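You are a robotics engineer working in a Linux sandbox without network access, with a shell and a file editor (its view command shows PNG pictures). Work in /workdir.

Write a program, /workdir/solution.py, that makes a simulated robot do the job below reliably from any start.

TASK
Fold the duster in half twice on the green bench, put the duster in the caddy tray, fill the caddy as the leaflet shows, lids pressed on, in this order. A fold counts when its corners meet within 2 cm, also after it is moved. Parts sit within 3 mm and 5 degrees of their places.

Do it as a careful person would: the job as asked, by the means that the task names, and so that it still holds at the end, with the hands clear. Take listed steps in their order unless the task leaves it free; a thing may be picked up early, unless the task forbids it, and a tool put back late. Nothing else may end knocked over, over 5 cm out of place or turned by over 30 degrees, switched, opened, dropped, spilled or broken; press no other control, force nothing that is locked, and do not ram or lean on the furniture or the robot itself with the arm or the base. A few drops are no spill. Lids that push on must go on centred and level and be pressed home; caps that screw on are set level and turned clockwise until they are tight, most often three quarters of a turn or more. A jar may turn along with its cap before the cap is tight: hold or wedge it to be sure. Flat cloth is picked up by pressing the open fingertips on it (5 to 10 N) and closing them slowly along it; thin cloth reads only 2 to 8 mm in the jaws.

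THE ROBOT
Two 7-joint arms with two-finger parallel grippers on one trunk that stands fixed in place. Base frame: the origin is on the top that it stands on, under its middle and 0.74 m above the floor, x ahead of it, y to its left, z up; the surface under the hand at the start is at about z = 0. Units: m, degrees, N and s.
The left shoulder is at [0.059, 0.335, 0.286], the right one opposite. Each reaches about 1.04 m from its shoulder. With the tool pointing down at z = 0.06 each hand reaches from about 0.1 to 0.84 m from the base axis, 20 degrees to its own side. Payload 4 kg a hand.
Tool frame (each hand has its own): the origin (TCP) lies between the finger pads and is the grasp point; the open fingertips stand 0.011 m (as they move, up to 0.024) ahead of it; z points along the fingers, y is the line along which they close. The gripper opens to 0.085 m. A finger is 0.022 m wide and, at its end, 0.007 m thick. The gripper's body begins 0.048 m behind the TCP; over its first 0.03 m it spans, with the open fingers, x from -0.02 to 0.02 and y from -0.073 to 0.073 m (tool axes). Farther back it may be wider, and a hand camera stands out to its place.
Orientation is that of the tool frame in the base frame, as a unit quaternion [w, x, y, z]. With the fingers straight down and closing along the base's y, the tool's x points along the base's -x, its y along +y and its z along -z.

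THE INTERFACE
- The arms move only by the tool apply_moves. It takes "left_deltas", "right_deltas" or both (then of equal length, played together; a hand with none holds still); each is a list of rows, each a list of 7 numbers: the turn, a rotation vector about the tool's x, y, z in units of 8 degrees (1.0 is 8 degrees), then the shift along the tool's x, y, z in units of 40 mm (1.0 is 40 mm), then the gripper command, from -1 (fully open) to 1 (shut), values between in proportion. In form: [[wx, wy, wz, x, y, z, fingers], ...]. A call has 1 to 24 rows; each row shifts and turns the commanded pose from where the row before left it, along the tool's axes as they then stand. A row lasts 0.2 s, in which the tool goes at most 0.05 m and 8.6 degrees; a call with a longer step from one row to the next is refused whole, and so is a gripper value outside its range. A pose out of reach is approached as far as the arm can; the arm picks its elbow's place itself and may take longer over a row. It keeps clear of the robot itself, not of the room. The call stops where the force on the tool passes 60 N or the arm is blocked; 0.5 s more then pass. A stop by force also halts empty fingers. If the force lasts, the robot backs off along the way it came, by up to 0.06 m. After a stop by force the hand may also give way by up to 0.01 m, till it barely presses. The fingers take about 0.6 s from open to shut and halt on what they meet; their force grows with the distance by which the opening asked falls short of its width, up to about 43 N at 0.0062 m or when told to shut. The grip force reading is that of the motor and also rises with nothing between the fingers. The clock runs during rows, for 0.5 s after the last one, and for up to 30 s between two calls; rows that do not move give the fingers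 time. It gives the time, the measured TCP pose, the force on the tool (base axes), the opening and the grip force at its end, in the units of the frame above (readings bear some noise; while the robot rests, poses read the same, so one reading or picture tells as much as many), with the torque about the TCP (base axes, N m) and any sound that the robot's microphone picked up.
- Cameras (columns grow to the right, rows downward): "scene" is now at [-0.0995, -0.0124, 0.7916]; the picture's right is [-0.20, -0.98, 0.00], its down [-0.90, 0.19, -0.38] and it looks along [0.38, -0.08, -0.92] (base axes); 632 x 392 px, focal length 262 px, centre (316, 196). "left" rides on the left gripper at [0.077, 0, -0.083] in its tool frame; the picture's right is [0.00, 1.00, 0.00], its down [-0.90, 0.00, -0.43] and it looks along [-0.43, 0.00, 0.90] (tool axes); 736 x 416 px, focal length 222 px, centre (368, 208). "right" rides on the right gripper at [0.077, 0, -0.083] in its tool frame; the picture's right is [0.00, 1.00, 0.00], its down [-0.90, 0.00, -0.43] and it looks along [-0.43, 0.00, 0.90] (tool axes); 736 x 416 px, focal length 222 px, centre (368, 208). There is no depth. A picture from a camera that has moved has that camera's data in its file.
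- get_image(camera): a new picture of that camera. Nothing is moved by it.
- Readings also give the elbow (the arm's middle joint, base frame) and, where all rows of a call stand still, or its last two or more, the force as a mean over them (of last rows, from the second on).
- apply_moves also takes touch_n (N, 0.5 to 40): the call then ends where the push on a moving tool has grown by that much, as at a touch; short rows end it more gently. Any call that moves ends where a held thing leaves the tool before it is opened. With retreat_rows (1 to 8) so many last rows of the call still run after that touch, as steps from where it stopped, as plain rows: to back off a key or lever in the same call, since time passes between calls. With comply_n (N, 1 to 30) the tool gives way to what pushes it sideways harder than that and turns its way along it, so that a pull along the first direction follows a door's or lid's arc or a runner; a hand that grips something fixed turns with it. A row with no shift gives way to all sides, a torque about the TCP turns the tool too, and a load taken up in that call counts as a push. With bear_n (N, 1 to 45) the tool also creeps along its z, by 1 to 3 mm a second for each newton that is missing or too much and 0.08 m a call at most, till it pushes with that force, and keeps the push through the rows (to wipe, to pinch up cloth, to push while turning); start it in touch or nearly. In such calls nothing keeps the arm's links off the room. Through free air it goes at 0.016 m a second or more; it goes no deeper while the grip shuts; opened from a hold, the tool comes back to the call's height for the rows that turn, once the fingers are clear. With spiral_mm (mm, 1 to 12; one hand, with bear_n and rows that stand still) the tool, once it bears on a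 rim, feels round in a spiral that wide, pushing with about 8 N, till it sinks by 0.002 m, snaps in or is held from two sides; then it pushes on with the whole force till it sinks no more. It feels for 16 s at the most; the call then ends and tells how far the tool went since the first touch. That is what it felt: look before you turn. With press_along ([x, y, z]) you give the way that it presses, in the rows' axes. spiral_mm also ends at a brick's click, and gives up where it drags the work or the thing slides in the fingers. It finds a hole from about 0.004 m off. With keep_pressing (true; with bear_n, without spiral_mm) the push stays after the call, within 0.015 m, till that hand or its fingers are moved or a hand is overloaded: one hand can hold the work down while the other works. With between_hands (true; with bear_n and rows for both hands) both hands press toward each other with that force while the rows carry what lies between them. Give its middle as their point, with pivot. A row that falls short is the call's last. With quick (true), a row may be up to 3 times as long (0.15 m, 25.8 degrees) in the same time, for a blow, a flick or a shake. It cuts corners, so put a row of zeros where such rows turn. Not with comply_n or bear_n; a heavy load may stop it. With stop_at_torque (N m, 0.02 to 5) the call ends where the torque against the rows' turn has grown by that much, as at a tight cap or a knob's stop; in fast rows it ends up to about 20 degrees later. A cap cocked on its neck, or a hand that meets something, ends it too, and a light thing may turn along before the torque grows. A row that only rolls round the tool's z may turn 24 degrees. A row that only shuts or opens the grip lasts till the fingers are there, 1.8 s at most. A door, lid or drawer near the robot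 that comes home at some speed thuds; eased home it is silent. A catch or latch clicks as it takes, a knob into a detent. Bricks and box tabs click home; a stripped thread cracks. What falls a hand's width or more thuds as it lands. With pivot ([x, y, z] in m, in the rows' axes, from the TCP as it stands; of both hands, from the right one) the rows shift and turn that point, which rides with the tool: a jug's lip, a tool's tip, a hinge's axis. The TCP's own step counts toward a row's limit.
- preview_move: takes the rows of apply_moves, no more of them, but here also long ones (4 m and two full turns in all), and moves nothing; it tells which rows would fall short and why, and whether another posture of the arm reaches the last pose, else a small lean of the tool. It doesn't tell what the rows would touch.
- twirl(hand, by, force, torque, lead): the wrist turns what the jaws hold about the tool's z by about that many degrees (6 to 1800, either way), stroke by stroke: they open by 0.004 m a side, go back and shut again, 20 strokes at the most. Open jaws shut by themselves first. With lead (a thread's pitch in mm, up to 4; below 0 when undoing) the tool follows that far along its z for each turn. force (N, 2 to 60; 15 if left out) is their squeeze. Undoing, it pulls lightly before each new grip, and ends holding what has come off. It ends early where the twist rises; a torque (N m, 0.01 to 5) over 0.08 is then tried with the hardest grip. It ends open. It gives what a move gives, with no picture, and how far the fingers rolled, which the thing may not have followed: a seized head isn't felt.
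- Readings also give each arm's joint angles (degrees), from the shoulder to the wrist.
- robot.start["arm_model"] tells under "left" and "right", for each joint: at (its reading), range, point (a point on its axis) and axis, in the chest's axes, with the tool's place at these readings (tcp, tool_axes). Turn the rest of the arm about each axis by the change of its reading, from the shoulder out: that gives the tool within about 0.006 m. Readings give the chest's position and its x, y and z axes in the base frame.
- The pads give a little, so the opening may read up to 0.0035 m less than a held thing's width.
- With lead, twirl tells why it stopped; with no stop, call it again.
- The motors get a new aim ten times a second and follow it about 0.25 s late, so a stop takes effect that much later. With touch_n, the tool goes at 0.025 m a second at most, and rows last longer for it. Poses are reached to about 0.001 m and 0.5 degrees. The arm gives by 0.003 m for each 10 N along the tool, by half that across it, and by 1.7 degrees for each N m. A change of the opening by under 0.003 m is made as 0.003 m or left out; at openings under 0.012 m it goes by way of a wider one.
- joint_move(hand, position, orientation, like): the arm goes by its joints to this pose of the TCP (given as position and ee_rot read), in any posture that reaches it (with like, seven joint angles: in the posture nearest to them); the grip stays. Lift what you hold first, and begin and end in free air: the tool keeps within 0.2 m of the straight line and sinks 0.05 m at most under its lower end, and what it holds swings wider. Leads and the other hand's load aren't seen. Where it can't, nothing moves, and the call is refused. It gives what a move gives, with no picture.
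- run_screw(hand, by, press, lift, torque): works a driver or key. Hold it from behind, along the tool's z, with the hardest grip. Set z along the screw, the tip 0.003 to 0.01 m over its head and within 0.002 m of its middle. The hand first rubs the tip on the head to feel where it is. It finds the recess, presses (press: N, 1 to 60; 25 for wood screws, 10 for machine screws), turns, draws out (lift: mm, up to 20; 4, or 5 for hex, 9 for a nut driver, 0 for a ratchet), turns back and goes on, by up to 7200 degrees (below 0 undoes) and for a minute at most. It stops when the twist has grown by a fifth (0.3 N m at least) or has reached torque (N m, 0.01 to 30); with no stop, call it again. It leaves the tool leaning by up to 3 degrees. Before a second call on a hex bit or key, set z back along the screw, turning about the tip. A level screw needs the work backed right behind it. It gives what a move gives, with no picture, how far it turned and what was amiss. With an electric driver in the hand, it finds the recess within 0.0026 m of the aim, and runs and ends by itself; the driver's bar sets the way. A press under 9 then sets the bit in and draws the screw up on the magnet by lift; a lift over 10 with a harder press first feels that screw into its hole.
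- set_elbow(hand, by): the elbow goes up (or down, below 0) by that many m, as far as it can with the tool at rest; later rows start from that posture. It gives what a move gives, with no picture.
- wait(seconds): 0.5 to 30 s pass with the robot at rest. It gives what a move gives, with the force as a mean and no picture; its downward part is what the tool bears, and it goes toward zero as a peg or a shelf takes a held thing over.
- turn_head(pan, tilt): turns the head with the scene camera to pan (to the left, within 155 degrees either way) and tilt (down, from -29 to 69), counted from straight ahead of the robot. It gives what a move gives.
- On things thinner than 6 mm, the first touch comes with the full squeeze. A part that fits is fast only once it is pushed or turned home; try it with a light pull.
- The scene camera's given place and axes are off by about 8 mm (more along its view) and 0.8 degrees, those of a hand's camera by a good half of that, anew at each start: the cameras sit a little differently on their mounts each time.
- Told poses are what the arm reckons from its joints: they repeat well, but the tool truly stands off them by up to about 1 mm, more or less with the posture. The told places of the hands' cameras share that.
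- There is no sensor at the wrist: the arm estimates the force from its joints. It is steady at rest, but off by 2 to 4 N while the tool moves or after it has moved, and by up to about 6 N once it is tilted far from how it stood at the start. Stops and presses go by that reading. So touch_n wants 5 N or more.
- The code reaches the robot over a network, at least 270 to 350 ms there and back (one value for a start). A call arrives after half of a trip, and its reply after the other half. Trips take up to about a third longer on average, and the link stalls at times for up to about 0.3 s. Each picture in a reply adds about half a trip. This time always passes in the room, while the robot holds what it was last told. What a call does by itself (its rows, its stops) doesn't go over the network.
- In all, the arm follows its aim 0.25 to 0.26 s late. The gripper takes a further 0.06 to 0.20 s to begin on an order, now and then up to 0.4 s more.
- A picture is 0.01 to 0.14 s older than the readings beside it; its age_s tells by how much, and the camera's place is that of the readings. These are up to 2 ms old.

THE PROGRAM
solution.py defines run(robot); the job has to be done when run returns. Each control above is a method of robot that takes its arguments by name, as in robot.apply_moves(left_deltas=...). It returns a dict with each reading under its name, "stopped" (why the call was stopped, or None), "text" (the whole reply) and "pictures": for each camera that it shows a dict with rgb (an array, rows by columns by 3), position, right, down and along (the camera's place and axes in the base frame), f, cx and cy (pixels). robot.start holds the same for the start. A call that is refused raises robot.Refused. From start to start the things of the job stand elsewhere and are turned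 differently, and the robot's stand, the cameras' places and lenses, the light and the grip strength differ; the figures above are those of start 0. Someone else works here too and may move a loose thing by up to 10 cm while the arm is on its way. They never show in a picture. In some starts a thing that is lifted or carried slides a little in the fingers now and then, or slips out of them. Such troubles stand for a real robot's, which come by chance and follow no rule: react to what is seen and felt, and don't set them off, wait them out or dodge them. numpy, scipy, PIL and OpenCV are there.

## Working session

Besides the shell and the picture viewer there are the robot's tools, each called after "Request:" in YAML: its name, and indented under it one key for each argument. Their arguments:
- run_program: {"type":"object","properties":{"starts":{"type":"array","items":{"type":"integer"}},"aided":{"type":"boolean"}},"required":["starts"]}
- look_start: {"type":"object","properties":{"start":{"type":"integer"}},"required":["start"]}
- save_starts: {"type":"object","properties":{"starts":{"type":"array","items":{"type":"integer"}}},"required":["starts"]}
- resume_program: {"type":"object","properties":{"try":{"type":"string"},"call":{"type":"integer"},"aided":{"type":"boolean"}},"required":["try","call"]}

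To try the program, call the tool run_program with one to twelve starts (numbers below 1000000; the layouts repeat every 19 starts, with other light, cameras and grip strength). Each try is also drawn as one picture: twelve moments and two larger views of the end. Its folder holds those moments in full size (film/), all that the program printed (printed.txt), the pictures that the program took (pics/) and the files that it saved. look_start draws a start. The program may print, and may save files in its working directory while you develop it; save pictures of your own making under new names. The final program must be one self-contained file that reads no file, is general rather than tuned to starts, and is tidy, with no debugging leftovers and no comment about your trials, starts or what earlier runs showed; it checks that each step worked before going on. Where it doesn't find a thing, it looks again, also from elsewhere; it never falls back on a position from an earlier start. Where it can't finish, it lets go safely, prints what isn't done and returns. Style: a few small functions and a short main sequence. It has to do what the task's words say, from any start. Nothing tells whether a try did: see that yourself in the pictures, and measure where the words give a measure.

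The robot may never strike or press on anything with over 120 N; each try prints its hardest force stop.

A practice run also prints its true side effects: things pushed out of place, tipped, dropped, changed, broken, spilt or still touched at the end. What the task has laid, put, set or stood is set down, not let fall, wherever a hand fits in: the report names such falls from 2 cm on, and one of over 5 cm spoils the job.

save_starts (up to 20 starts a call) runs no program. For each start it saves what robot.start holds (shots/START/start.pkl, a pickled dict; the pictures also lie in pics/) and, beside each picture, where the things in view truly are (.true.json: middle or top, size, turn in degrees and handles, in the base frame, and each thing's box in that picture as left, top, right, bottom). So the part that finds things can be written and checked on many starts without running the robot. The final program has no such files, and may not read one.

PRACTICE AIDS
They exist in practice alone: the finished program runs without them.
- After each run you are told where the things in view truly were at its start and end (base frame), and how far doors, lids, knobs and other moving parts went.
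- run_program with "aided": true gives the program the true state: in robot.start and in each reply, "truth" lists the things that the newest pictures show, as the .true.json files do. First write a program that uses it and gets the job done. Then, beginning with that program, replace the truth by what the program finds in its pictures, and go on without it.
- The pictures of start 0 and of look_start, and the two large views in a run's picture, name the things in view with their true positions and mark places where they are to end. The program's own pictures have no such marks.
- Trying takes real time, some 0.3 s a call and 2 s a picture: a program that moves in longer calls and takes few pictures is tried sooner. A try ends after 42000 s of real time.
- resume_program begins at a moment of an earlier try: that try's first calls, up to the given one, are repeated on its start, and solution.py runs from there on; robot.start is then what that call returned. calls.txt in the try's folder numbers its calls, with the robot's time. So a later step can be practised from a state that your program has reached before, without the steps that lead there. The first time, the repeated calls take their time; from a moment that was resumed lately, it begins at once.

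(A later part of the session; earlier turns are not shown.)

```bash
cd /workdir && for s in 12 13 14 15 16 18; do echo "== $s"; dev/lg.sh 023 $s 190 | grep -E "^[0-9]+ \{|VIEW|TROUBLE|END|CRASH|pinched [0-9]+ \[\(|call|regrip|no room" | uniq | awk '/cannot work together/{n++; if(n>1){skip=1}} !skip'; done
```

```text
== 12
12 {'stow_inset': 0.009,'stow_open': 0.035,'top': 1}
VIEW 31 t 77 L None [399,493] [31,190,204,151] bl [2,2,50,14] w 21 hem 52 open 0.21 3-1 2-34
VIEW 45 t 101 L None [504,429] [223,188,213,263] bl [1,31,3,23] w 20 hem 38 open 0.45 0h2 2-79 3h1 1-29
  pinched 56 [(0.0024,0),(0.0024,0)]
VIEW 72 t 163 L None [519,440] [245,235,225,282] bl [5,14,17,18] w 30 hem 18 open 0.7 1h1 0h2 3h2 3-38 2-46
  pinched 81 [(0.0019,1),(0.0043,0)]
VIEW 96 t 221 L None [511,458] [292,251,292,254] bl [2,1,4,4] w 5 hem 6 open 0.84 off [3,1,29,31] z[1,2,1,2]
  pinched 105 [(0.0024,3),(0.0024,3)]
VIEW 119 t 270 L 2 [474,378] [148,299,150,295] bl [1,2,6,3] w 2 hem 7 open 0.49 GAP [6,13] z[1,1,1,3]
  pinched 128 [(0.0059,6),(0.0059,6)]
VIEW 142 t 330 L 4 [420,376] [148,155,153,153] bl [5,6,7,4] w 1 hem 8 open 0.27 GAP 18 [[15,-9,1],[9,-10,1],[0,0,2],[13,-5,5]]
  pinched 151 [(0.0065,1),(0.0043,6)]
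VIEW 166 t 394 L 4 [415,72] [148,164,152,153] bl [4,3,6,8] w 4 hem 9 open 0.26 GAP 45 [[39,-22,19],[23,-13,19],[0,0,20],[31,-5,20]]
== 13
13 {'stow_inset': 0.014,'stow_open': 0.045,'top': -1}
VIEW 28 t 64 L None [452,514] [23,167,225,178] bl [3,2,30,50] w 23 hem 40 open 0.21 3h2 1-4
VIEW 42 t 88 L None [534,456] [191,278,143,258] bl [8,31,27,2] w 22 hem 8 open 0.5 0h2 3h3 1h1
  pinched 51 [(0.0019,7),(0.004,14)]
VIEW 65 t 146 L None [433,452] [288,257,294,250] bl [4,10,1,3] w 16 hem 6 open 0.86 off [27,31,4,1] z[1,1,1,5]
  pinched 74 [(0.0024,3),(0.0036,3)]
VIEW 88 t 203 L 2 [468,379] [146,295,148,296] bl [0,5,6,3] w 2 hem 7 open 0.5 GAP [6,8] z[1,3,1,1]
  pinched 97 [(0.004,6),(0.0048,6)]
VIEW 111 t 262 L 4 [418,365] [151,151,155,154] bl [4,5,7,6] w 7 hem 14 open 0.26 GAP 20 [[-11,12,1],[-1,-4,7],[0,0,5],[-7,9,4]]
TROUBLE the arms cannot work together there
VIEW 122 t 276 L 4 [418,364] [148,150,149,154] bl [4,5,4,6] w 9 hem 14 open 0.26 GAP 20 [[-11,12,1],[-1,-4,7],[0,0,5],[-7,9,4]]
== 14
14 {'stow_inset': 0.009,'stow_open': 0.035,'top': 1}
VIEW 29 t 65 L None [434,526] [199,101,144,197] bl [55,10,15,8] w 22 hem 39 open 0.25 3-59 3h1 2-53
VIEW 43 t 89 L None [523,460] [198,281,156,265] bl [16,31,21,6] w 24 hem 8 open 0.54 0h2 3-44 3h1 1h1
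  pinched 53 [(0.0028,9),(0.004,11)]
VIEW 67 t 149 L None [439,451] [277,259,295,241] bl [1,1,4,4] w 12 hem 12 open 0.82 off [32,29,2,1] z[4,2,1,1]
  pinched 76 [(0.0028,3),(0.0024,3)]
VIEW 90 t 203 L 2 [470,446] [146,289,148,299] bl [8,1,2,6] w 4 hem 8 open 0.5 GAP [9,12] z[1,1,1,1]
  pinched 99 [(0.0052,6),(0.0048,7)]
VIEW 113 t 268 L 4 [422,369] [148,152,153,155] bl [2,4,3,8] w 3 hem 11 open 0.26 GAP 32 [[-4,8,1],[2,5,2],[0,0,2],[-27,-8,3]]
  pinched 122 [(0.0064,6),(0.004,7)]
VIEW 137 t 330 L None [407,71] [147,165,161,172] bl [2,6,10,20] w 2 hem 20 open 0.27 GAP 28 [[20,20,19],[22,16,20],[0,0,19],[-3,9,20]]
== 15
15 {'stow_inset': 0.014,'stow_open': 0.045,'top': 1}
VIEW 31 t 77 L None [384,458] [149,188,135,102] bl [0,14,26,12] w 17 hem 39 open 0.23 3-40 3h2 2-64
VIEW 45 t 102 L None [505,416] open 0.59 0h1 3h1 1h1
  pinched 55 [(0.0037,5),(0.0044,6)]
VIEW 69 t 167 L None [440,451] [285,256,295,255] bl [7,1,2,2] w 3 hem 5 open 0.85 off [25,41,0,1] z[1,1,5,2]
  pinched 78 [(0.0041,3),(0.0022,3)]
VIEW 92 t 222 L 2 [469,449] [148,293,146,302] bl [7,2,1,3] w 2 hem 8 open 0.53 GAP [12,18] z[3,1,7,3]
  pinched 101 [(0.0044,6),(0.0048,6)]
VIEW 115 t 282 L None [414,391] [178,157,195,186] bl [1,23,24,36] w 29 hem 22 open 0.34 3-132 2h3 1h1 0-47 0-119 3-176
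== 16
16 {'stow_inset': 0.009,'stow_open': 0.035,'top': -1}
VIEW 32 t 78 L None [372,498] [34,169,190,153] bl [1,1,28,12] w 18 hem 44 open 0.2 3h1 2-112
VIEW 46 t 103 L None [522,427] [173,269,149,258] bl [2,11,27,3] w 18 hem 26 open 0.46 0h2 2-72 3h1 3-22
  pinched 55 [(0.0032,17),(0.0044,20)]
VIEW 70 t 167 L None [571,449] [290,159,280,150] bl [5,11,5,2] w 15 hem 6 open 0.5 1h2 0-33 3-75 2h2
  pinched 79 [(0.0025,1),(0.0025,13)]
VIEW 92 t 216 L None [441,453] [292,253,293,253] bl [1,1,6,3] w 5 hem 5 open 0.85 off [44,38,6,2] z[4,1,1,2]
  pinched 101 [(0.004,3),(0.0032,3)]
VIEW 115 t 270 L 2 [471,380] [147,298,149,298] bl [0,4,4,9] w 2 hem 6 open 0.51 GAP [5,16] z[1,2,1,1]
  pinched 124 [(0.0032,6),(0.0047,6)]
VIEW 138 t 328 L 4 [427,367] [147,160,156,151] bl [4,3,11,4] w 1 hem 12 open 0.27 GAP 31 [[-2,-4,2],[-13,1,2],[0,0,2],[8,-22,1]]
  pinched 147 [(0.004,16),(0.0025,6)]
VIEW 162 t 391 L None [416,75] [148,171,161,158] bl [7,4,16,4] w 3 hem 15 open 0.27 GAP 32 [[0,1,20],[-6,1,19],[0,0,21],[13,-25,19]]
== 18
18 {'stow_inset': 0.014,'stow_open': 0.045,'top': -1}
VIEW 31 t 75 L None [341,503] [29,157,182,165] bl [4,1,14,16] w 20 hem 48 open 0.2 3h1 2-101 2-117
VIEW 45 t 100 L None [506,424] [206,159,221,284] bl [10,14,3,23] w 14 hem 38 open 0.44 0-30 2-55 3h1 1-28
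VIEW 59 t 125 L None [370,315] [226,134,224,276] bl [14,9,1,16] w 13 hem 38 open 0.47 0-30 2-55 3h2 1-27
VIEW 73 t 147 L None [333,411] [274,138,246,271] bl [12,29,1,14] w 17 hem 38 open 0.51 0h2 2-58 3-1 1-29
  pinched 82 [(0.0036,14),(0.002,0)]
VIEW 98 t 202 L None [441,451] [250,252,283,255] bl [2,2,9,5] w 14 hem 5 open 0.77 0-43 3h2 2h1 1-51
  pinched 107 [(0.0025,0),(0.0025,6)]
VIEW 120 t 253 L None [516,456] [262,241,268,253] bl [4,1,0,1] w 24 hem 12 open 0.76 0h1 3-14 2-37 2h2 1-27
VIEW 134 t 277 L None [406,352] [263,246,269,261] bl [2,2,1,4] w 24 hem 12 open 0.79 0h2 3-14 2-38 2h3 1-29
VIEW 148 t 301 L None [526,437] [245,251,277,250] bl [3,2,3,0] w 21 hem 12 open 0.76 0h2 3-42 2-38 1-34
  pinched 157 [(0.002,0),(0.002,0)]
VIEW 172 t 362 L None [440,470] [267,254,303,256] bl [0,1,6,5] w 6 hem 6 open 0.83 off [43,17,5,4] z[1,1,1,1]
  pinched 181 [(0.002,3),(0.002,3)]
VIEW 195 t 417 L 2 [473,380] [148,300,147,295] bl [1,5,11,2] w 4 hem 11 open 0.5 GAP [16,8] z[1,18,5,1]
  pinched 204 [(0.0028,6),(0.0036,7)]
END the duster is not folded and in the tray
```

```bash
cd /workdir && python3 dev/t_views.py 023 0,1,2,3,5,15 2:5 6 2>&1 | tail -3
```

```text
(no output)
```

View /workdir/v/a.png

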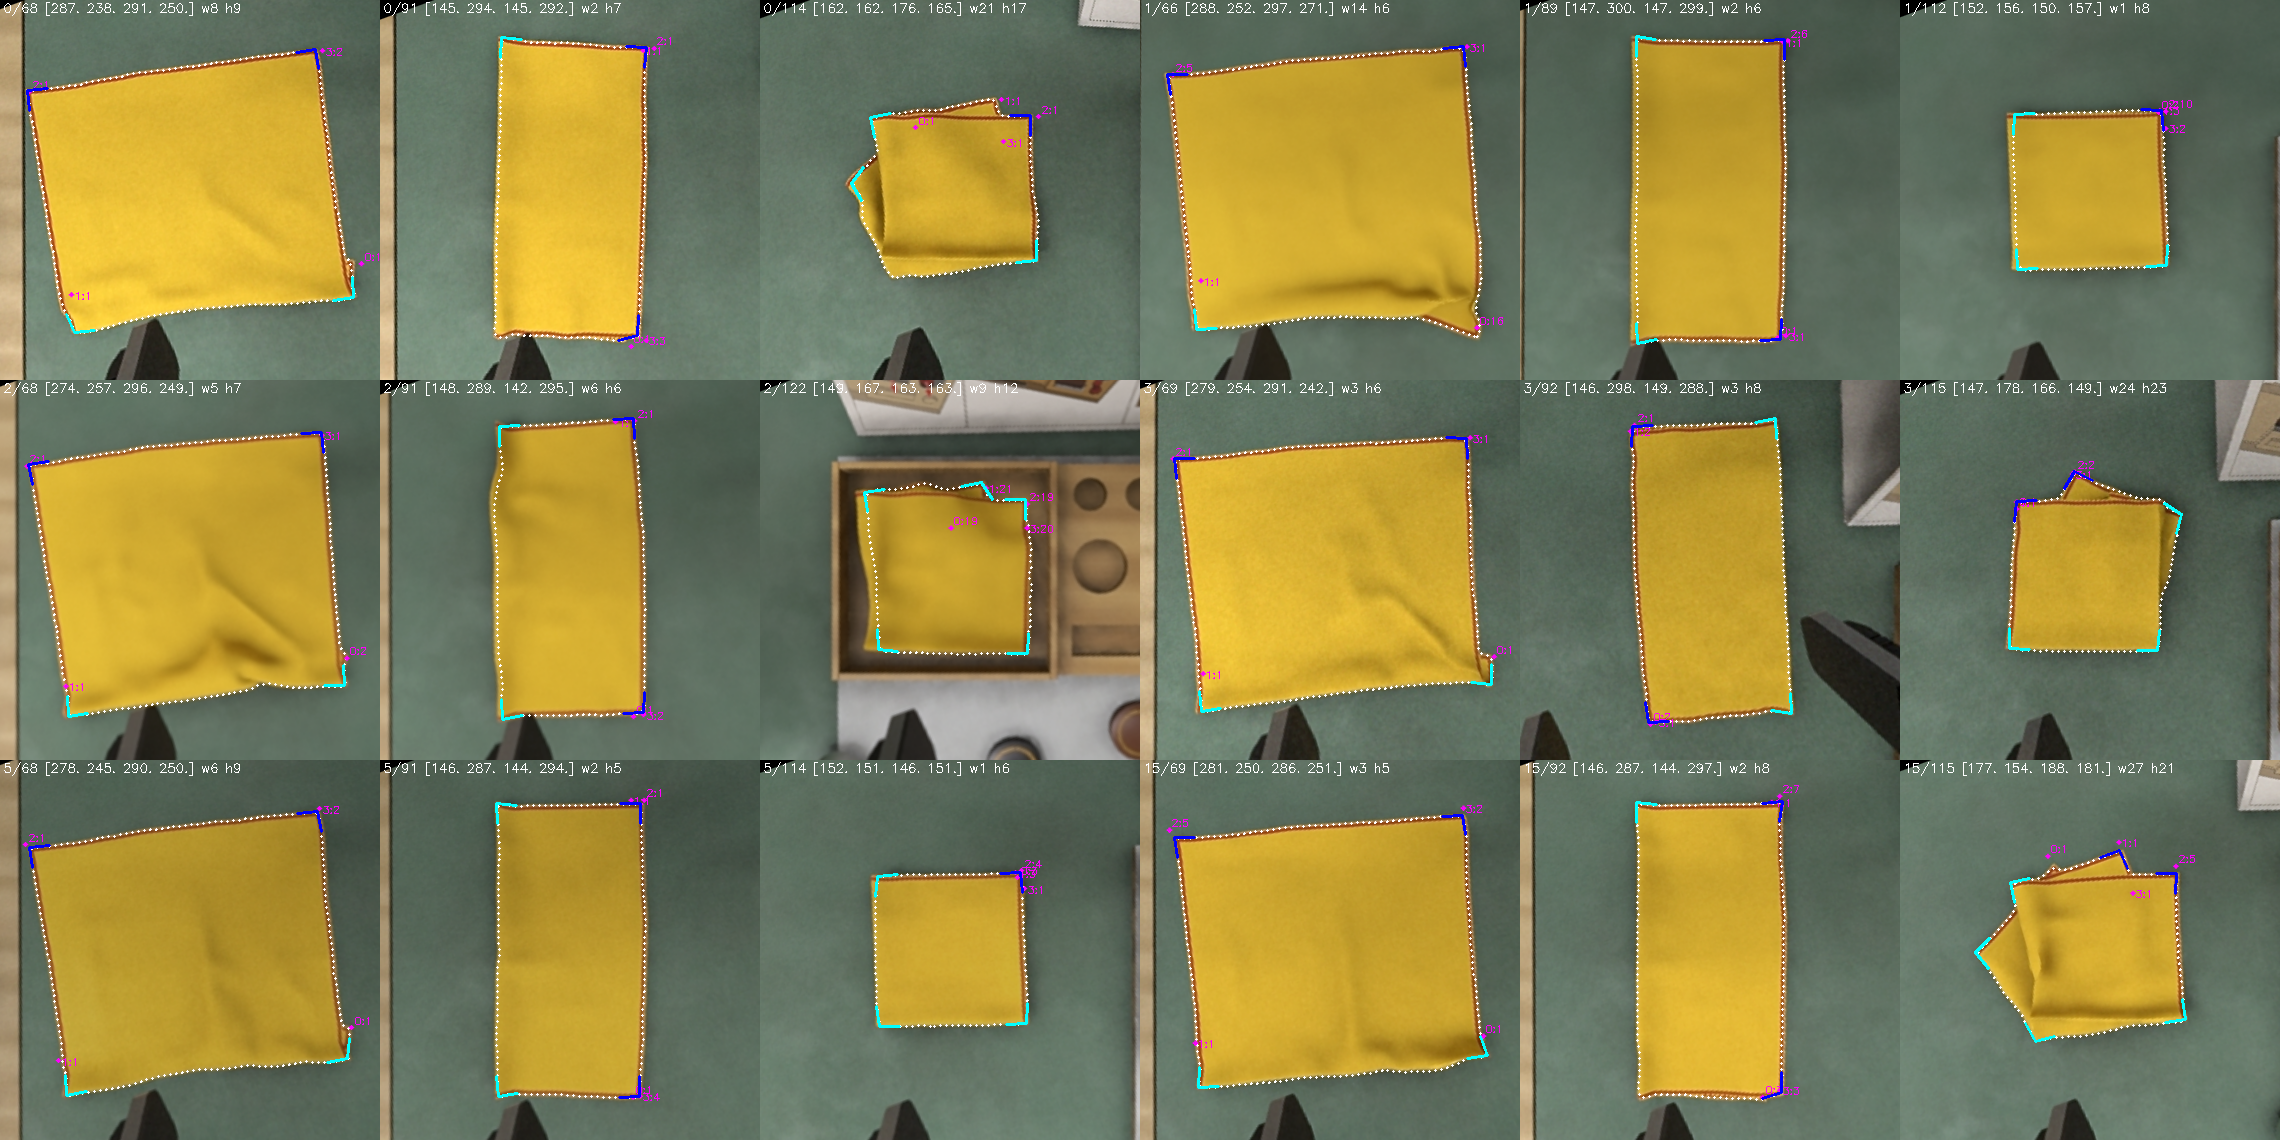

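```bash
cd /workdir && cat > dev/t_pinch.py <<'E'
import pickle,sys,re,numpy as np
def load(run):
    f=open(run+'/calls.pkl','rb'); L=[]
    while 1:
        try: L.append(pickle.load(f))
        except EOFError: return L
if __name__=='__main__':
  for s in sys.argv[2].split(','):
    run=f'runs/{sys.argv[1]}_start{s}'; L=load(run); txt=open(run+'/log.txt').read()
    for n in [int(m) for m in re.findall(r'pinched (\d+) \[\(',txt)][int(sys.argv[3]):]:
        o=f'{s}/{n}'
        for h in ('left','right'):
            g=lambda i,k:L[i][2][h+'_'+k]
            o+=f" | F {g(n-2,'wrist_force')[2]:5.1f} {g(n-1,'wrist_force')[2]:5.1f} {g(n,'wrist_force')[2]:5.1f} z {g(n-2,'position')[2]*1e3:4.1f} {g(n-1,'position')[2]*1e3:4.1f} w {g(n,'grip_width')*1e3:.1f}"
            o+=' '+' '.join(f"{g(i,'grip_width')*1e3:.1f}" for i in range(n+1,n+8) if L[i][0]=='apply_moves')
        print(o, round(L[n-1][2]['time_s']-L[n-2][2]['time_s'],1))
E
python3 dev/t_pinch.py 023 0,1,2,3,5,7,12,13,14,15,16,18 -2; python3 - <<'E'
import sys; sys.path.insert(0,'/workdir/dev')
from t_pinch import *
L=load('/workdir/runs/023_start0'); print(L[99][2]['text'][:900])
E
```

```text
0/77 | F   0.4   6.5   6.4 z 28.7 26.3 w 2.6 1.9 1.9 2.6 25.0 | F   1.0   7.5   7.4 z 27.9 24.5 w 2.6 1.9 1.9 1.9 24.3 6.2
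0/100 | F  -1.4   8.7   8.6 z 30.4 27.1 w 4.5 4.5 4.5 25.3 25.3 | F   1.8   8.2   8.4 z 30.7 26.6 w 2.6 2.6 2.6 25.0 25.0 8.9
1/75 | F   0.7   7.5   7.4 z 28.3 26.3 w 2.3 2.3 2.3 2.3 24.9 | F   2.1   9.1   8.8 z 27.9 26.0 w 2.3 2.3 2.0 2.0 24.9 5.7
1/98 | F   1.3   8.1   8.1 z 29.8 27.2 w 4.1 4.1 4.3 24.9 24.9 | F   2.2   8.7   8.9 z 28.4 27.4 w 6.4 6.4 6.7 25.2 25.2 10.2
2/77 | F   0.7   8.5   8.5 z 29.4 26.3 w 2.6 1.9 1.9 1.9 25.0 | F   1.7   8.2   8.2 z 28.5 26.4 w 1.9 1.9 1.9 1.9 25.3 5.8
2/100 | F   2.4   7.6   7.6 z 29.9 27.6 w 4.8 3.2 3.8 14.1 | F   1.1   8.0   8.1 z 29.8 27.6 w 2.6 2.6 2.6 14.1 10.4
3/78 | F  -0.7   7.7   7.8 z 28.5 25.7 w 2.5 2.5 2.5 2.5 24.9 | F  -0.4   8.2   8.2 z 28.6 25.8 w 2.5 2.5 2.5 2.5 25.3 5.6
3/101 | F   1.1   8.6   8.3 z 29.2 27.4 w 2.5 2.5 2.5 24.9 24.9 | F  -0.6   8.0   8.1 z 29.5 26.6 w 3.6 3.6 4.0 24.9 24.9 5.6
5/77 | F   1.8   6.7   6.7 z 28.6 26.0 w 2.4 2.4 2.4 2.4 24.8 | F   0.7   8.7   8.8 z 27.7 25.7 w 2.4 2.4 2.0 2.4 24.8 5.6
5/100 | F   2.1   8.1   8.2 z 29.5 26.7 w 6.0 6.0 6.0 25.2 25.2 | F   0.8   7.9   7.8 z 29.7 27.0 w 4.8 4.8 4.8 24.8 24.8 9.0
7/78 | F   3.0   7.1   7.2 z 28.9 25.4 w 2.3 2.3 2.3 2.3 25.3 | F  -0.6   7.5   7.5 z 28.4 26.6 w 2.3 2.3 2.3 2.3 25.3 7.1
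7/101 | F   2.7   8.3   8.4 z 30.0 26.8 w 2.3 2.3 2.3 13.6 | F  -1.9   7.5   7.8 z 29.3 27.5 w 6.4 6.0 6.0 14.0 9.1
12/128 | F   0.0   7.6   7.6 z 29.5 27.5 w 5.9 2.7 2.7 25.1 25.1 | F   0.0   8.3   8.2 z 29.1 26.5 w 5.9 5.9 5.9 25.1 25.1 8.7
12/151 | F   2.1   8.8   8.7 z 29.4 28.3 w 6.5 2.4 2.4 2.4 24.8 | F   1.3   9.2   9.2 z 28.4 27.4 w 4.3 4.1 4.1 4.1 24.8 9.2
13/74 | F   2.3   9.8   9.7 z 28.8 26.1 w 2.4 2.4 2.4 2.4 25.2 | F  -0.1   9.0   9.1 z 29.0 26.6 w 3.6 1.9 1.9 2.4 25.2 10.5
13/97 | F   1.7   8.3   8.4 z 29.4 27.5 w 4.0 4.0 4.8 24.8 24.8 | F  -0.1   7.8   7.8 z 29.2 27.2 w 4.8 4.3 4.8 24.4 24.4 8.7
14/99 | F  -0.4   8.0   7.9 z 29.4 26.9 w 5.2 5.2 4.4 24.8 24.8 | F   0.0   7.6   7.5 z 30.3 27.1 w 4.8 2.4 2.4 25.2 25.2 9.1
14/122 | F  -1.2   5.9   5.9 z 29.0 27.6 w 6.4 6.0 6.0 6.0 24.8 | F   0.5   8.4   8.4 z 28.7 31.0 w 4.0 4.0 4.0 4.0 24.8 8.3
15/78 | F   1.0   7.7   7.8 z 28.9 25.6 w 4.1 2.2 2.2 2.2 24.8 | F   0.3   7.1   7.2 z 28.4 25.9 w 2.2 2.2 2.2 2.2 24.8 9.8
15/101 | F   0.6   7.6   7.5 z 29.7 26.8 w 4.4 4.4 4.4 25.2 25.2 | F   0.0   8.4   8.3 z 30.0 27.3 w 4.8 2.2 2.2 24.8 24.8 10.0
16/124 | F   1.7   8.9   8.8 z 29.0 26.7 w 3.2 3.2 4.4 24.3 24.3 | F   0.2   8.0   8.0 z 29.5 26.2 w 4.7 2.1 2.5 24.9 24.9 8.7
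16/147 | F   1.5   8.4   8.4 z 30.7 28.1 w 4.0 2.5 2.5 2.5 25.3 | F  -0.6   7.4   7.4 z 29.1 26.7 w 2.5 2.5 2.5 2.5 25.3 4.1
18/181 | F  -0.7   8.6   8.6 z 28.3 25.5 w 2.0 2.0 2.0 2.0 25.2 | F   1.6   8.0   7.9 z 28.5 26.8 w 2.0 2.0 2.0 2.5 25.2 5.5
18/204 | F   0.6   7.3   8.0 z 28.8 26.8 w 2.8 2.8 2.8 24.9 24.9 | F   2.0   8.0   8.0 z 29.3 27.8 w 3.6 3.6 3.9 25.2 25.2 9.9
time_s: 241.5
left_position: [0.4727, 0.4024, 0.0271]
left_ee_rot: [0.033, 0.726, 0.686, -0.036]
left_wrist_force: [-0.1, -1.8, 8.7]
left_mean force: [0.53, -1.53, 8.37]
left_ft_torque: [0.19, -0.26, -0.2]
left_grip_width: 0.0045
left_gripper_force: 13.0
left_joint angles: [-30.5, 43.2, -24.3, 109.3, 20.2, 33.4, -92.0]
left_elbow: [0.3039, 0.4803, 0.5938]
right_position: [0.4672, 0.2945, 0.0266]
right_ee_rot: [0.096, -0.681, 0.72, 0.09]
right_wrist_force: [1.5, 0.9, 8.2]
right_mean force: [0.91, 0.56, 7.37]
right_ft_torque: [-0.2, 0.19, 0.04]
right_grip_width: 0.0026
right_gripper_force: 42.8
right_joint angles: [59.1, 67.4, 16.9, 46.6, -28.6, 56.7, -133.6]
right_elbow: [0.2648, 0.0009, 0.4459]
left joints allow a turn about the tool's z of: [310.0, -160.0]
right joints allow a turn about the tool's z of: [50.0, -340.0]
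chest position: [-0.0003, 0.0001, 0.2858]
chest axes: [[1.0, 0.0, 0.
```

```bash
cd /workdir && python3 - <<'E'
import sys; sys.path.insert(0,'/workdir/dev')
from t_pinch import *
for s in (0,1,2,5,14,15,3,7,13,16,18,12):
    run=f'runs/023_start{s}'; L=load(run); txt=open(run+'/log.txt').read()
    n=int(re.search(r'VIEW (\d+) t \d+ L 2',txt)[1]); T=L[n][2]['truth']; T=T['things'] if isinstance(T,dict) else T
    C=np.array([t for t in T if t['name']=='duster'][0]['own_corners'])*1000
    print(s,'2-1',(C[2]-C[1]).round(),'3-0',(C[3]-C[0]).round(),'len23',np.linalg.norm(C[2]-C[3]).round(),'len01',np.linalg.norm(C[0]-C[1]).round(), 'x2',C[2,0],'x3',C[3,0])
E
```

```text
0 2-1 [  2. -11.   0.] 3-0 [  6. -15.   2.] len23 292.0 len01 296.0 x2 613.0 x3 321.0
1 2-1 [ 1. -5.  5.] 3-0 [ 2. -8.  0.] len23 295.0 len01 296.0 x2 615.0 x3 320.0
2 2-1 [  1. -19.   0.] 3-0 [  2. -10.   1.] len23 294.0 len01 296.0 x2 623.0 x3 329.0
5 2-1 [  0. -13.   0.] 3-0 [ 1. -7.  3.] len23 296.0 len01 297.0 x2 617.0 x3 321.0
14 2-1 [ 3. -8.  0.] 3-0 [  5. -11.   0.] len23 295.0 len01 297.0 x2 620.0 x3 325.0
15 2-1 [ 6. -8.  6.] 3-0 [  7. -17.   0.] len23 294.0 len01 295.0 x2 617.0 x3 323.0
3 2-1 [ 6. -4. -1.] 3-0 [ 2. -5. -1.] len23 298.0 len01 294.0 x2 614.0 x3 317.0
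7 2-1 [  8.  -3. -12.] 3-0 [ 3. -6.  0.] len23 297.0 len01 292.0 x2 622.0 x3 325.0
13 2-1 [ 5. -2. -2.] 3-0 [ 0. -8.  0.] len23 297.0 len01 292.0 x2 617.0 x3 320.0
16 2-1 [296.  -1.  -1.] 3-0 [296. -12.   0.] len23 16.0 len01 5.0 x2 621.0 x3 623.0
18 2-1 [  9.  -1. -13.] 3-0 [ 2. -8.  0.] len23 298.0 len01 292.0 x2 625.0 x3 327.0
12 2-1 [-4.  5.  0.] 3-0 [-2. 13.  2.] len23 295.0 len01 293.0 x2 327.0 x3 622.0
```

```bash
cd /workdir && for s in 1 5 14 13 12 18; do echo "== $s"; dev/lg.sh 023 $s 190 | grep -E "pinched [0-9]+ \[\[|hung [0-9]+ |GAP" | sed -E 's/VIEW.*GAP/GAP/' | uniq | tail -n +2 | tail -9; done
```

```text
== 1
    pinched 76 [[-101,-273,8],[-57,10,1],[128,39,5],[156,-256,1]]
    hung 80 [[-275,5,15],[21,-4,10],[21,-12,11],[-273,-7,11]]
GAP [7,8] z[1,1,6,1]
    pinched 99 [[-134,-115,1],[131,-122,1],[132,-126,6],[-131,-122,1]]
    hung 102 [[-5,-113,2],[8,-113,2],[14,-120,8],[-14,-124,10]]
GAP 19 [[-1,7,2],[1,6,3],[0,0,10],[-17,0,2]]
== 5
    pinched 78 [[-29,-280,1],[-57,15,1],[123,45,1],[164,-249,2]]
    hung 82 [[-268,-9,13],[25,3,16],[27,3,18],[-266,-11,12]]
GAP [13,8] z[1,1,1,4]
    pinched 101 [[-133,-117,1],[132,-117,1],[131,-127,1],[-132,-123,4]]
    hung 104 [[-13,-117,7],[8,-116,6],[6,-124,8],[-23,-122,13]]
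GAP 18 [[-7,4,3],[-2,6,3],[0,0,4],[-18,-3,1]]
== 14
    pinched 77 [[-52,-278,1],[-73,17,1],[129,34,1],[137,-263,1]]
    hung 81 [[-269,-9,17],[24,1,13],[28,1,10],[-265,-21,14]]
GAP [9,12] z[1,1,1,1]
    pinched 100 [[-134,-115,1],[128,-119,1],[131,-125,2],[-127,-125,1]]
    hung 103 [[-16,-108,1],[16,-104,1],[10,-125,12],[-20,-127,16]]
GAP 32 [[-4,8,1],[2,5,2],[0,0,2],[-27,-8,3]]
    pinched 123 [[128,-120,1],[133,-124,4],[112,-138,2],[104,-137,2]]
    hung 127 [[-16,-127,38],[10,-126,33],[5,-146,58],[-25,-138,50]]
GAP 28 [[20,20,19],[22,16,20],[0,0,19],[-3,9,20]]
== 13
    pinched 75 [[-53,-279,1],[-125,-8,1],[130,33,1],[150,-263,4]]
    hung 79 [[-274,-3,12],[17,8,17],[24,9,13],[-271,-8,4]]
GAP [6,8] z[1,3,1,1]
    pinched 98 [[-131,17,2],[130,15,3],[133,15,1],[-130,9,1]]
    hung 101 [[-12,19,13],[12,4,14],[6,8,10],[-9,21,14]]
GAP 20 [[-11,12,1],[-1,-4,7],[0,0,5],[-7,9,4]]
== 12
    pinched 106 [[70,18,1],[128,-234,2],[-110,-281,1],[-131,15,1]]
    hung 110 [[20,-4,21],[-267,-12,12],[-273,-10,15],[22,11,13]]
GAP [6,13] z[1,1,1,3]
    pinched 129 [[130,4,1],[-129,19,1],[-130,25,2],[128,11,4]]
    hung 132 [[4,6,5],[1,4,4],[0,15,13],[25,10,13]]
GAP 18 [[15,-9,1],[9,-10,1],[0,0,2],[13,-5,5]]
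    pinched 152 [[137,17,1],[131,16,1],[122,27,2],[128,24,5]]
    hung 156 [[-13,-1,19],[-13,3,19],[-18,17,31],[25,15,38]]
GAP 45 [[39,-22,19],[23,-13,19],[0,0,20],[31,-5,20]]
== 18
    pinched 108 [[-129,-273,1],[-150,-33,1],[21,31,1],[55,-257,5]]
    pinched 158 [[-88,-216,1],[-26,-8,1],[165,23,2],[82,-259,1]]
    pinched 182 [[-36,-270,4],[-117,-8,2],[127,45,1],[152,-251,1]]
    hung 186 [[-263,-4,12],[25,2,17],[33,-11,15],[-264,-5,10]]
GAP [16,8] z[1,18,5,1]
    pinched 205 [[-129,26,1],[124,13,19],[134,14,4],[-130,17,1]]
    hung 208 [[-15,24,17],[34,20,21],[30,12,11],[-18,14,15]]
```

```bash
cd /workdir && cat dev/rec.py | head -50; ls runs/023_start12/pics | tail -22 | tr '\n' ' '
```

```text
# recorded pictures of a run, as Picture objects
import sys,glob,json,pickle,cv2,numpy as np; sys.path.insert(0,'/workdir/dev')
from off import load_src
from mont import mont
def calls(run):
    f=open(run+'/calls.pkl','rb'); out=[]
    try:
        while True: out.append(pickle.load(f))
    except (EOFError,pickle.UnpicklingError): return out
class Stub:
    def __init__(s,start): s.start=start
class Rec:
    def __init__(s,ns,run):
        s.ns=ns; s.run=run; s.calls=calls(run); st=s.calls[0][2]; s.rig=ns['Rig'](Stub(st)); s.shots=[]; files=sorted(f for f in glob.glob(run+'/pics/*.png') if '/000_' not in f); k=0; state=st; s.truth={}
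        for i,(n,kw,d) in enumerate(s.calls):
            if 'left_position' in d: state=d
            t=d.get('truth') or []; t=t['things'] if isinstance(t,dict) else t
            for x in t:
                if 'centre' in x: s.truth.setdefault((x['name'],tuple(x['centre'])),x)
            if n=='get_image': s.shots.append(dict(cam=kw['camera'],file=files[k],state=state,meta=d['cams'][kw['camera']],truth=t,call=i)); k+=1
    def pic(s,i):
        x=s.shots[i]; s.rig.state=x['state']; return s.ns['picture_of'](s.rig,x['cam'],dict(x['meta'],rgb=cv2.imread(x['file'])[:,:,::-1]))
    def pics(s,cam): return [s.pic(i) for i,x in enumerate(s.shots) if x['cam']==cam]
    def true(s,name): return [t for t in s.truth.values() if t['name']==name]
def bgr(p,scale=1):
    im=np.clip(p.rgb[:,:,::-1]*170,0,255).astype(np.uint8)
    return cv2.resize(im,None,fx=scale,fy=scale,interpolation=cv2.INTER_CUBIC) if scale!=1 else im.copy()
def dots(im,px,col,scale=1,r=1):
    for u,v in (np.asarray(px).reshape(-1,2)+.5)*scale-.5:
        if -50<u<9000 and -50<v<9000: cv2.circle(im,(int(round(u*4)),int(round(v*4))),r*4,col,-1,cv2.LINE_AA if r>1 else 8,2)
def draw(ns,im,p,shape,frame,col=(255,0,255),scale=1,r=1):
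    e=shape.edges(ns['apply'](np.linalg.inv(frame),p.camera[:3,3]))[0]; dots(im,p.project(ns['apply'](frame,e)),col,scale,r)
PAL={'green':(60,120,60),'grey':(170,170,170),'wood':(70,130,190),'amber':(0,140,255),'yellow':(0,255,255),'blue':(255,80,0),'cream':(230,255,255),'red':(0,0,255),'brown':(30,50,110),'black':(0,0,0),'metal':(255,200,200),'gold':(0,200,200)}
def classes(ns,p): 
    im=(np.einsum('chw,ck->hwk',p.chances,np.array([PAL.get(c,(0,0,0)) for c in ns['COLOURS']],np.float32))+(1-p.chance(*[c for c in ns['COLOURS'] if c in PAL]))[...,None]*[255,0,255]).clip(0,255).astype(np.uint8); return im
def calibrated(ns,s,run=None,hands=('right',)):
    r=Rec(ns,run or f'runs/013_start{s}'); rig=r.rig; rig.room=ns['find_room']([r.pic(0)]); out={}
    for h in hands:
        I=[i for i,x in enumerate(r.shots) if x['cam']==h]
        if not run: I=I[:1]+I[2:] if h=='right' else I[1:4]
        P=[];T=[]
        for i in I: P.append(r.pic(i)); T.append(rig.tool(h))
        ns['calibrate'](rig,h,P,T,.02 if h=='right' else .002); out[h]=P
    return r,out
162_right.json 162_right.png 164_left.json 164_left.png 173_left.json 173_left.png 175_left.json 175_left.png 182_left.json 182_left.png 187_left.json 187_left.png 188_right.json 188_right.png 191_left.json 191_left.png 200_left.json 200_left.png 202_left.json 202_left.png 205_scene.json 205_scene.png 
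```

```bash
cd /workdir && cat > dev/t_grip.py <<'E'
# t_grip.py run starts k : hand-camera crops at the k-th pinch (pinched left/right, hung left)
import sys; sys.path.insert(0,'/workdir/dev')
from t_top import *
import re
out=[]
for s in sys.argv[2].split(','):
    s,k=s.split(':'); run=f'runs/{sys.argv[1]}_start{s}'; r=Rec(ns,run); txt=open(run+'/log.txt').read()
    n=[int(m) for m in re.findall(r'pinched (\d+) \[\(',txt)][int(k)]
    for x in [x for x in r.shots if x['call']>n][:3]:
        im=cv2.imread(x['file'])[90:400,368-155:368+155]; im=cv2.resize(im,None,fx=1.15,fy=1.15,interpolation=cv2.INTER_CUBIC)
        cv2.putText(im,f"{s}/{x['call']} {x['cam']}",(3,14),0,.5,(255,255,255),1); out.append(im)
cv2.imwrite('v/a.png',grid(out,6))
E
python3 dev/t_grip.py 023 5:-1,15:-1,0:-1,12:-1,14:-1,16:-1
```

```text
(no output)
```

View /workdir/v/a.png

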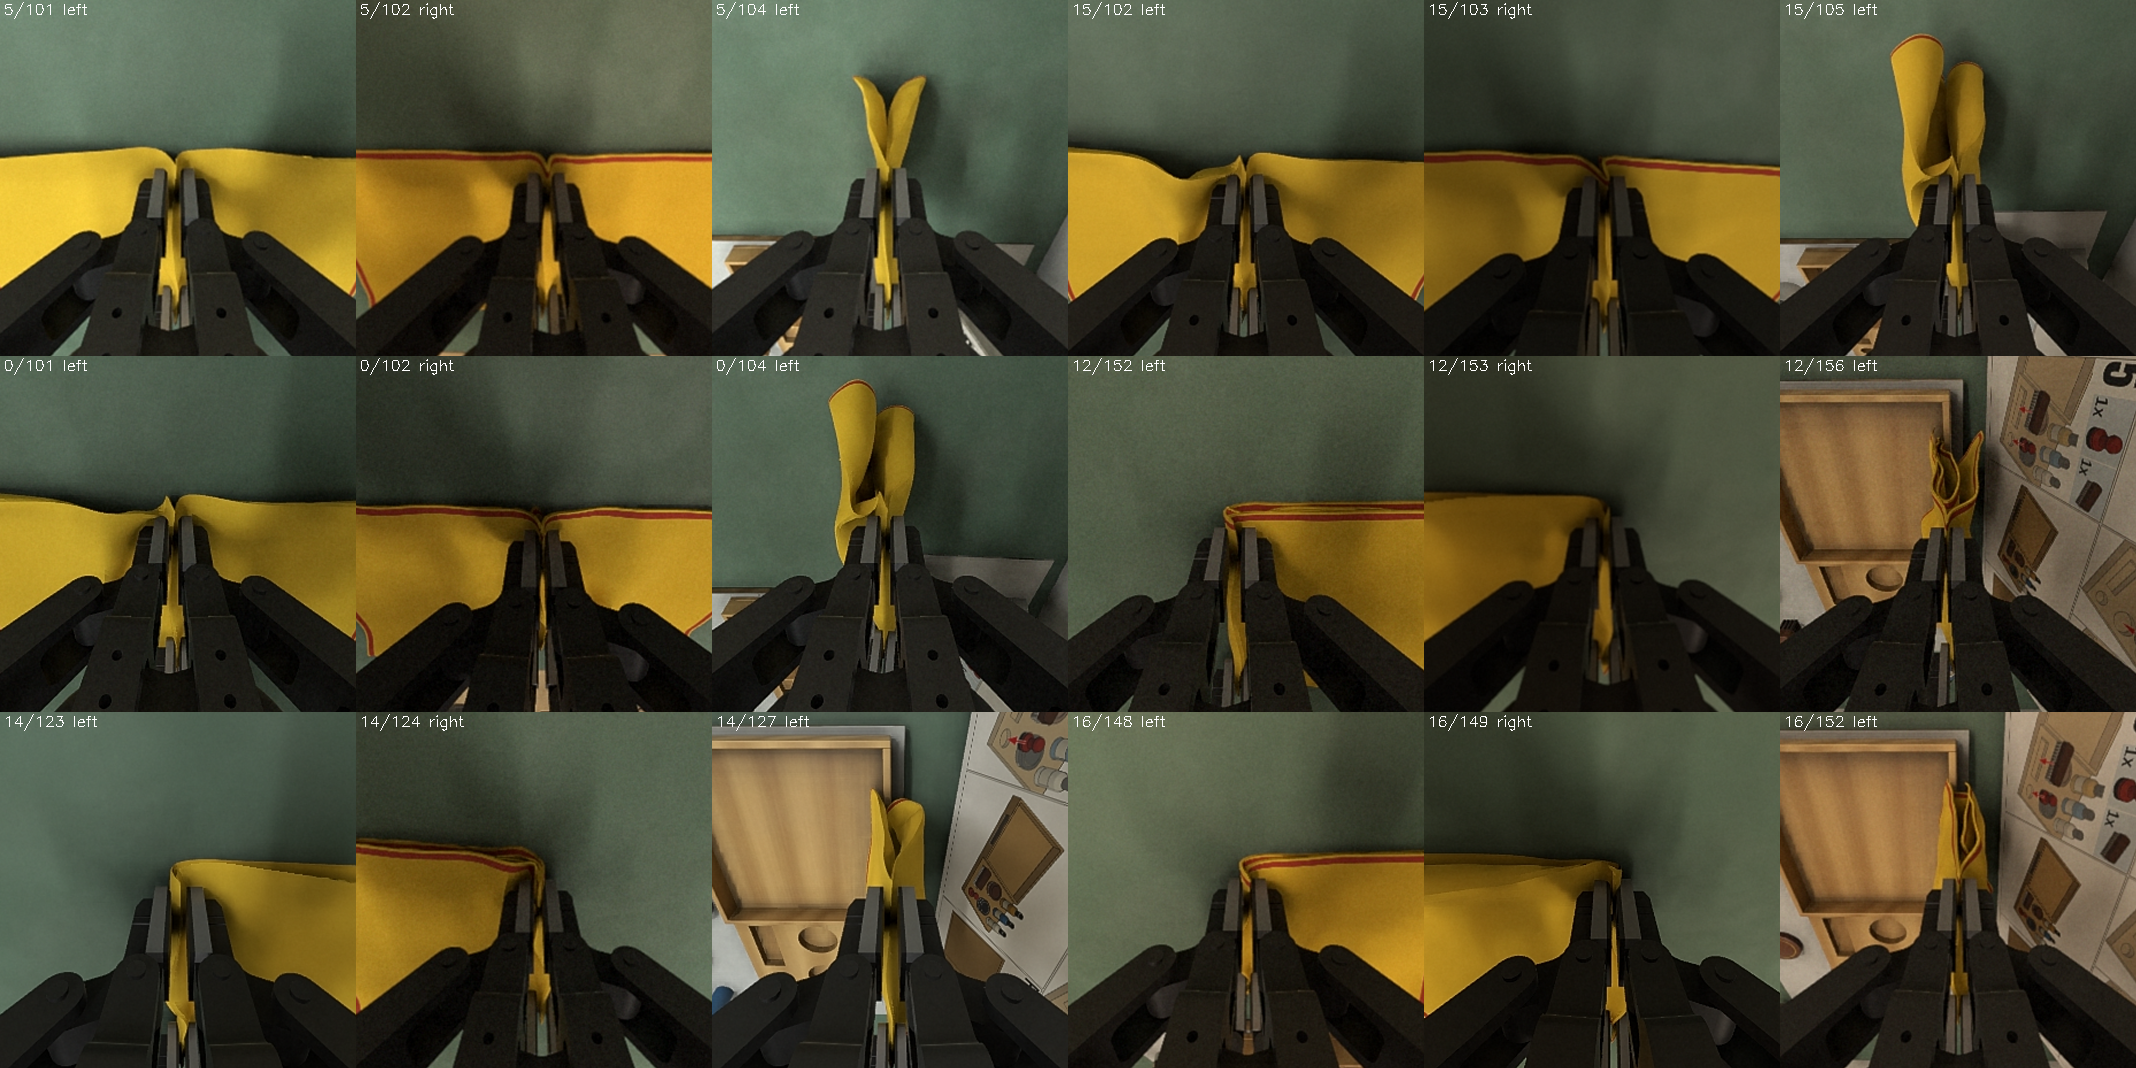

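```bash
cd /workdir && python3 - <<'E'
import sys; sys.path.insert(0,'dev')
from ed import sub
s=open('src/85_cloth.py').read()
def cut(name,nxt,new):
    global s
    a=s.index("def "+name+"("); b=s.index("def "+nxt+"("); s=s[:a]+new+"\n\n"+s[b:]
s=s.replace("P = dict(flap=0.045, top=1, stow='ridge', stow_inset=0.009, stow_open=0.035, drag=0.06, bias=0.0)",
 "P = dict(flap=0.045, top=1, stow='ridge', stow_inset=0.022, stow_force=8, drag=0.07, bias=0.005, bias2=0.005, force=8, open=0.045, inset=0.027)")
cut('come_down','pinch','''def come_down(rig, view, grips, onward, opening):
    """Bring the fingertips down on the cloth, unless it has moved since it was seen."""
    low = {h: shifted(f, Z * (0.005 + 0.011 * abs(f[2, 0]))) for h, f in grips.items()}
    rig.jaws(dict.fromkeys(grips, min(opening, 0.025)))
    rig.line_up({h: [shifted(low[h], 0.05 * Z), low[h], *(s[h] for s in onward)] for h in grips})
    close = TopView([look(rig, "left")], apply(grips["left"], Z * fingertip(0)), 0.04)
    log('  agree', round(np.mean((view.at(view.mask, close.points(np.argwhere(close.seen))) > 0.5) == close.mask[close.seen]), 2))
    if np.mean((view.at(view.mask, close.points(np.argwhere(close.seen))) > 0.5) == close.mask[close.seen]) < 0.75:
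        raise Trouble("the duster has moved")
    rig.jaws(dict.fromkeys(grips, opening))
    rig.glide({h: [low[h] @ pose(Z * (fingertip(0) - fingertip(opening)))] for h in grips}, 0.08)
''')
cut('pinch','release','''def pinch(rig, view, grips, onward, opening=0.045, force=8, still=0 * X):
    """Press the open fingertips on the cloth and close them slowly along it. The finger on the side `still` keeps its place."""
    come_down(rig, view, {h: shifted(f, -still * opening / 2) for h, f in grips.items()}, onward, opening)
    fingers = np.r_[np.full(4, rig.command("left")), np.linspace(rig.command("left"), 1, round(opening / 0.0045) + 1), 1]
    steps = np.diff(fingers, prepend=fingers[0]) * FULL_OPEN / 4 / 0.04
    rig.opening.update(dict.fromkeys(grips, 0))
    with suppress(Slipped):    # layers that shift between the closing fingers
        rig.play({h: np.c_[np.zeros((len(fingers), 3)), np.outer(steps, still @ f[:3, :3]), fingers] for h, f in grips.items()}, bear_n=force)
    rig.play(dict.fromkeys(grips, [[0] * 6 + [1]]))
    log('  pinched', rig.robot.n, [(rig.width(h), round(angle_between(rig.tool(h)[:3, 2], -Z))) for h in grips])
    cnote(rig, 'pinched', grips)
    if min(rig.width(h) for h in grips) < 0.0008:
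        raise Trouble("the fingers closed on nothing")
''')
cut('trail','halve','''def trail(rig, end, way, line, length, drag, floor=0.0):
    """Poses that lay hanging cloth down by its upper edge: it lands at a slant, and is dragged so that all its layers stay taut."""
    path = ((0, length + 0.03), (0.01, length + 0.008), (0.07, length - 0.014), (0.1, length - 0.038), (length + drag - 0.035, 0.03), (length + drag, 0.007))
    return [abreast(rig, end + (gone - length - drag) * way, floor + height, line) for gone, height in path]
''')
cut('halve','first_fold','''def halve(rig, view, ends, way, layers):
    """Fold the duster in half: pick it up by both ends of its middle line, and lay it down on its side, moving this way."""
    inset, opening, force = (0.02, 0.045, 8) if layers == 1 else (P['inset'], P['open'], P['force'])
    middle, line = ends.mean(axis=0), (ends[0] - ends[1]) - 2 * inset * unit(ends[0] - ends[1])
    end = beside(rig, 0.47, 0.415) + 0.095 * way if way[1] else beside(rig, 0.36, 0.37)
    across, length = np.abs(np.cross(way, Z)), SIDE / 2 + 0.003 - opening / 3
    down = trail(rig, end, way, norm(line) * across, length, P['drag'])
    start = end - (length + P['drag']) * way
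    up = [abreast(rig, middle, 0.03, line), abreast(rig, (middle + start) / 2, 0.17, line),
          abreast(rig, start, 0.17, norm(line) * unit(unit(line) + across)), down[0]]
    pinch(rig, view, abreast(rig, middle, 0, line, square=True), up + down, opening, force)
    look(rig, 'right')
    carry(rig, up)
    cnote(rig, f'hung {rig.width("left")} {rig.width("right")}', HANDS)
    carry(rig, down[1:], 0.08)
    cnote(rig, 'laid', HANDS)
    if way[0] and P['stow'] == 'keep':
        rig.jaws(dict.fromkeys(HANDS, 0.016), 3)
        rig.robot.wait(seconds=1)
        rig.jaws(dict.fromkeys(HANDS, 0), 3)
        log('  regrip', [rig.width(h) for h in HANDS])
        down = trail(rig, apply(rig.room.caddy, (-0.062, 0.079, 0)), -X, norm(line) * Y, length, 0.04, 0.02)
        carry(rig, [abreast(rig, end + x * X, z, norm(line) * Y) for x, z in ((0, 0.03), (0.04, 0.2))] + [abreast(rig, apply(rig.room.caddy, (0.07, 0.079, 0)), 0.2, norm(line) * Y), down[0]])
        cnote(rig, f'hung {rig.width("left")} {rig.width("right")}', HANDS)
        carry(rig, down[1:], 0.08)
        cnote(rig, 'laid', HANDS)
        end = apply(rig.room.caddy, (-0.06, 0.079, 0))
    release(rig, HANDS)
    return end - 0.06 * way
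''')
s=s.replace("(SIDE / 2 + P['bias']) * sides, way * P['top']","(SIDE / 2 - P['bias']) * sides, way, 1")
s=s.replace("return (quad[[1, 0]] + quad[[2, 3]]) / 2, -X","return (quad[[1, 0]] + quad[[2, 3]]) / 2 + P['bias2'] * unit(quad[2] - quad[1]), -X, 2")
cut('stow','loosen','''def stow(rig, view):
    """Carry the folded duster by its last fold and lay it in the tray."""
    left, right = view.quad[[1, 0]]
    inward = unit(np.cross(left - right, Z))
    middle, line = (left + right) / 2 + P['stow_inset'] * inward, left - right - 0.054 * unit(left - right)
    end = level(apply(rig.room.caddy, (-0.06, 0.079, 0)))
    down = trail(rig, end, -X, norm(line) * Y, 0.152 - P['stow_inset'], 0.04, 0.02)
    up = [abreast(rig, middle, 0.03, line), abreast(rig, middle + 0.04 * inward, 0.19, line), abreast(rig, end + 0.13 * X, 0.2, norm(line) * Y), down[0]]
    pinch(rig, view, abreast(rig, middle, 0, line, square=True), up + down, P['stow_inset'] + 0.015, P['stow_force'], inward)
    look(rig, 'right')
    carry(rig, up)
    cnote(rig, f'hung {rig.width("left")} {rig.width("right")}', HANDS)
    carry(rig, down[1:], 0.08)
    cnote(rig, 'laid', HANDS)
    release(rig, HANDS)
    return apply(rig.room.caddy, (0, 0.079, 0))
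''')
s=s.replace("*down(0.244)], 0.045)","*down(0.244)])")
s=s.replace("            elif layers == 4:\n","            elif layers == 4 or rig.folded == 2 and view.waviness < 0.02:\n").replace("rig.folded = layers in (2, 4)","rig.folded = layers")
s=s.replace("""            log('TROUBLE', trouble)
""","""            log('TROUBLE', trouble)
            if rig.folded and isinstance(trouble, NoRoom): return
""")
open('src/85_cloth.py','w').write(s)
E
cat > dev/exp11.py <<'E'
F=lambda f,o:dict(force=f,open=o)
A,B,C,D,E=F(8,.045),F(16,.045),F(8,.065),F(16,.065),F(26,.055)
S1=dict(stow_inset=.022,stow_force=8); S2=dict(stow_inset=.03,stow_force=16); K=dict(stow='keep')
VAR={0:(B,S1),1:(A,S1),2:(D,S2),3:(B,S2),4:(C,K),5:(A,K),6:(E,S1),7:(D,S1),8:(B,K),9:(C,S2),10:(E,S2),11:(D,K)}
def run(robot):
    rig=Rig(Spy(robot)); w=which(rig); v={k:x for d in VAR.get(w,VAR[11]) for k,x in d.items()}; P.update(v); log(w,v)
    try: do_duster(rig,prepare(rig))
    except Trouble as e: log('END',e)
    except Exception:
        import traceback; log('CRASH',traceback.format_exc())
    rig.robot.turn_head(pan=-150,tilt=-25); rig.robot.get_image(camera='scene')
E
sed -i "s/wrap('halve',lambda r,v,e,w:/wrap('halve',lambda r,v,e,w,n:/" dev/t_dry.py
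dev/build.sh dev/cloth_notes.py dev/exp11.py; for p in "{'open':.065,'stow_inset':.03}" "{'stow':'keep'}"; do (P="$p" timeout 550 python3 dev/t_dry.py 0 1 2 4 2>&1 | grep -E "start|TROUBLE|END|Error|pinched|stow|  t " | tr '\n' ' ' | sed 's/\[ *[0-9]*\]//g; s/start/\nstart/g' | tr -s ' ' | cut -c1-330) & done; wait
```

```text
start 0 [ 0.415 -0.107 0. ] t 26.83871229012341 pinched 33 [(0.002, 8), (0.002, 11)] pinched 52 [(0.002, 3), (0.002, 3)] pinched 70 [(0.002, 6), (0.002, 16)] t 217.22362280393142 
start 1 [ 0.365 -0.157 0. ] t 27.39581389660082 pinched 33 [(0.002, 9), (0.002, 11)] pinched 52 [(0.002, 3), (0.002, 3)] pinched 70 [(0.002, 6), (0.002, 8)] t 219.18390226991508 
start 2 [ 0.415 -0.207 0. ] t 26.88723372633047 pinched 34 [(0.002, 8), (0.002, 10)] pinched 53 [(0.002, 3), (0.002, 3)] pinched 71 [(0.002, 6), (0.002, 6)] t 221.93618996445844 
start 4 [ 0.415 -0.157 0. ] t 32.6264826477303 pinched 32 [(0.002, 9), (0.002, 11)] pinched 51 [(0.002, 3), (0.002, 3)] pinched 69 [(0.002, 6), (0.002, 8)] t 221.4706329402124 

start 0 [ 0.415 -0.107 0. ] t 26.83871229012341 pinched 33 [(0.002, 8), (0.002, 11)] pinched 52 [(0.002, 3), (0.002, 3)] pinched 70 [(0.002, 6), (0.002, 16)] pinched 88 [(0.002, 6), (0.002, 6)] stow 40 s, cpu 0.6 t 252.84508374963963 
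start 1 [ 0.365 -0.157 0. ] t 27.39581389660082 pinched 33 [(0.002, 9), (0.002, 11)] pinched 52 [(0.002, 3), (0.002, 3)] pinched 70 [(0.002, 6), (0.002, 8)] pinched 88 [(0.002, 6), (0.002, 6)] stow 42 s, cpu 0.6 t 257.55130719091045 
start 2 [ 0.415 -0.207 0. ] t 26.88723372633047 pinched 34 [(0.002, 8), (0.002, 10)] pinched 53 [(0.002, 3), (0.002, 3)] pinched 71 [(0.002, 6), (0.002, 6)] pinched 89 [(0.002, 6), (0.002, 6)] stow 40 s, cpu 0.6 t 258.0710565506002 
start 4 [ 0.415 -0.157 0. ] t 32.6264826477303 pinched 32 [(0.002, 9), (0.002, 11)] pinched 51 [(0.002, 3), (0.002, 3)] pinched 69 [(0.002, 6), (0.002, 8)] pinched 87 [(0.002, 6), (0.002, 6)] stow 40 s, cpu 0.6 t 257.23591805984836 
```

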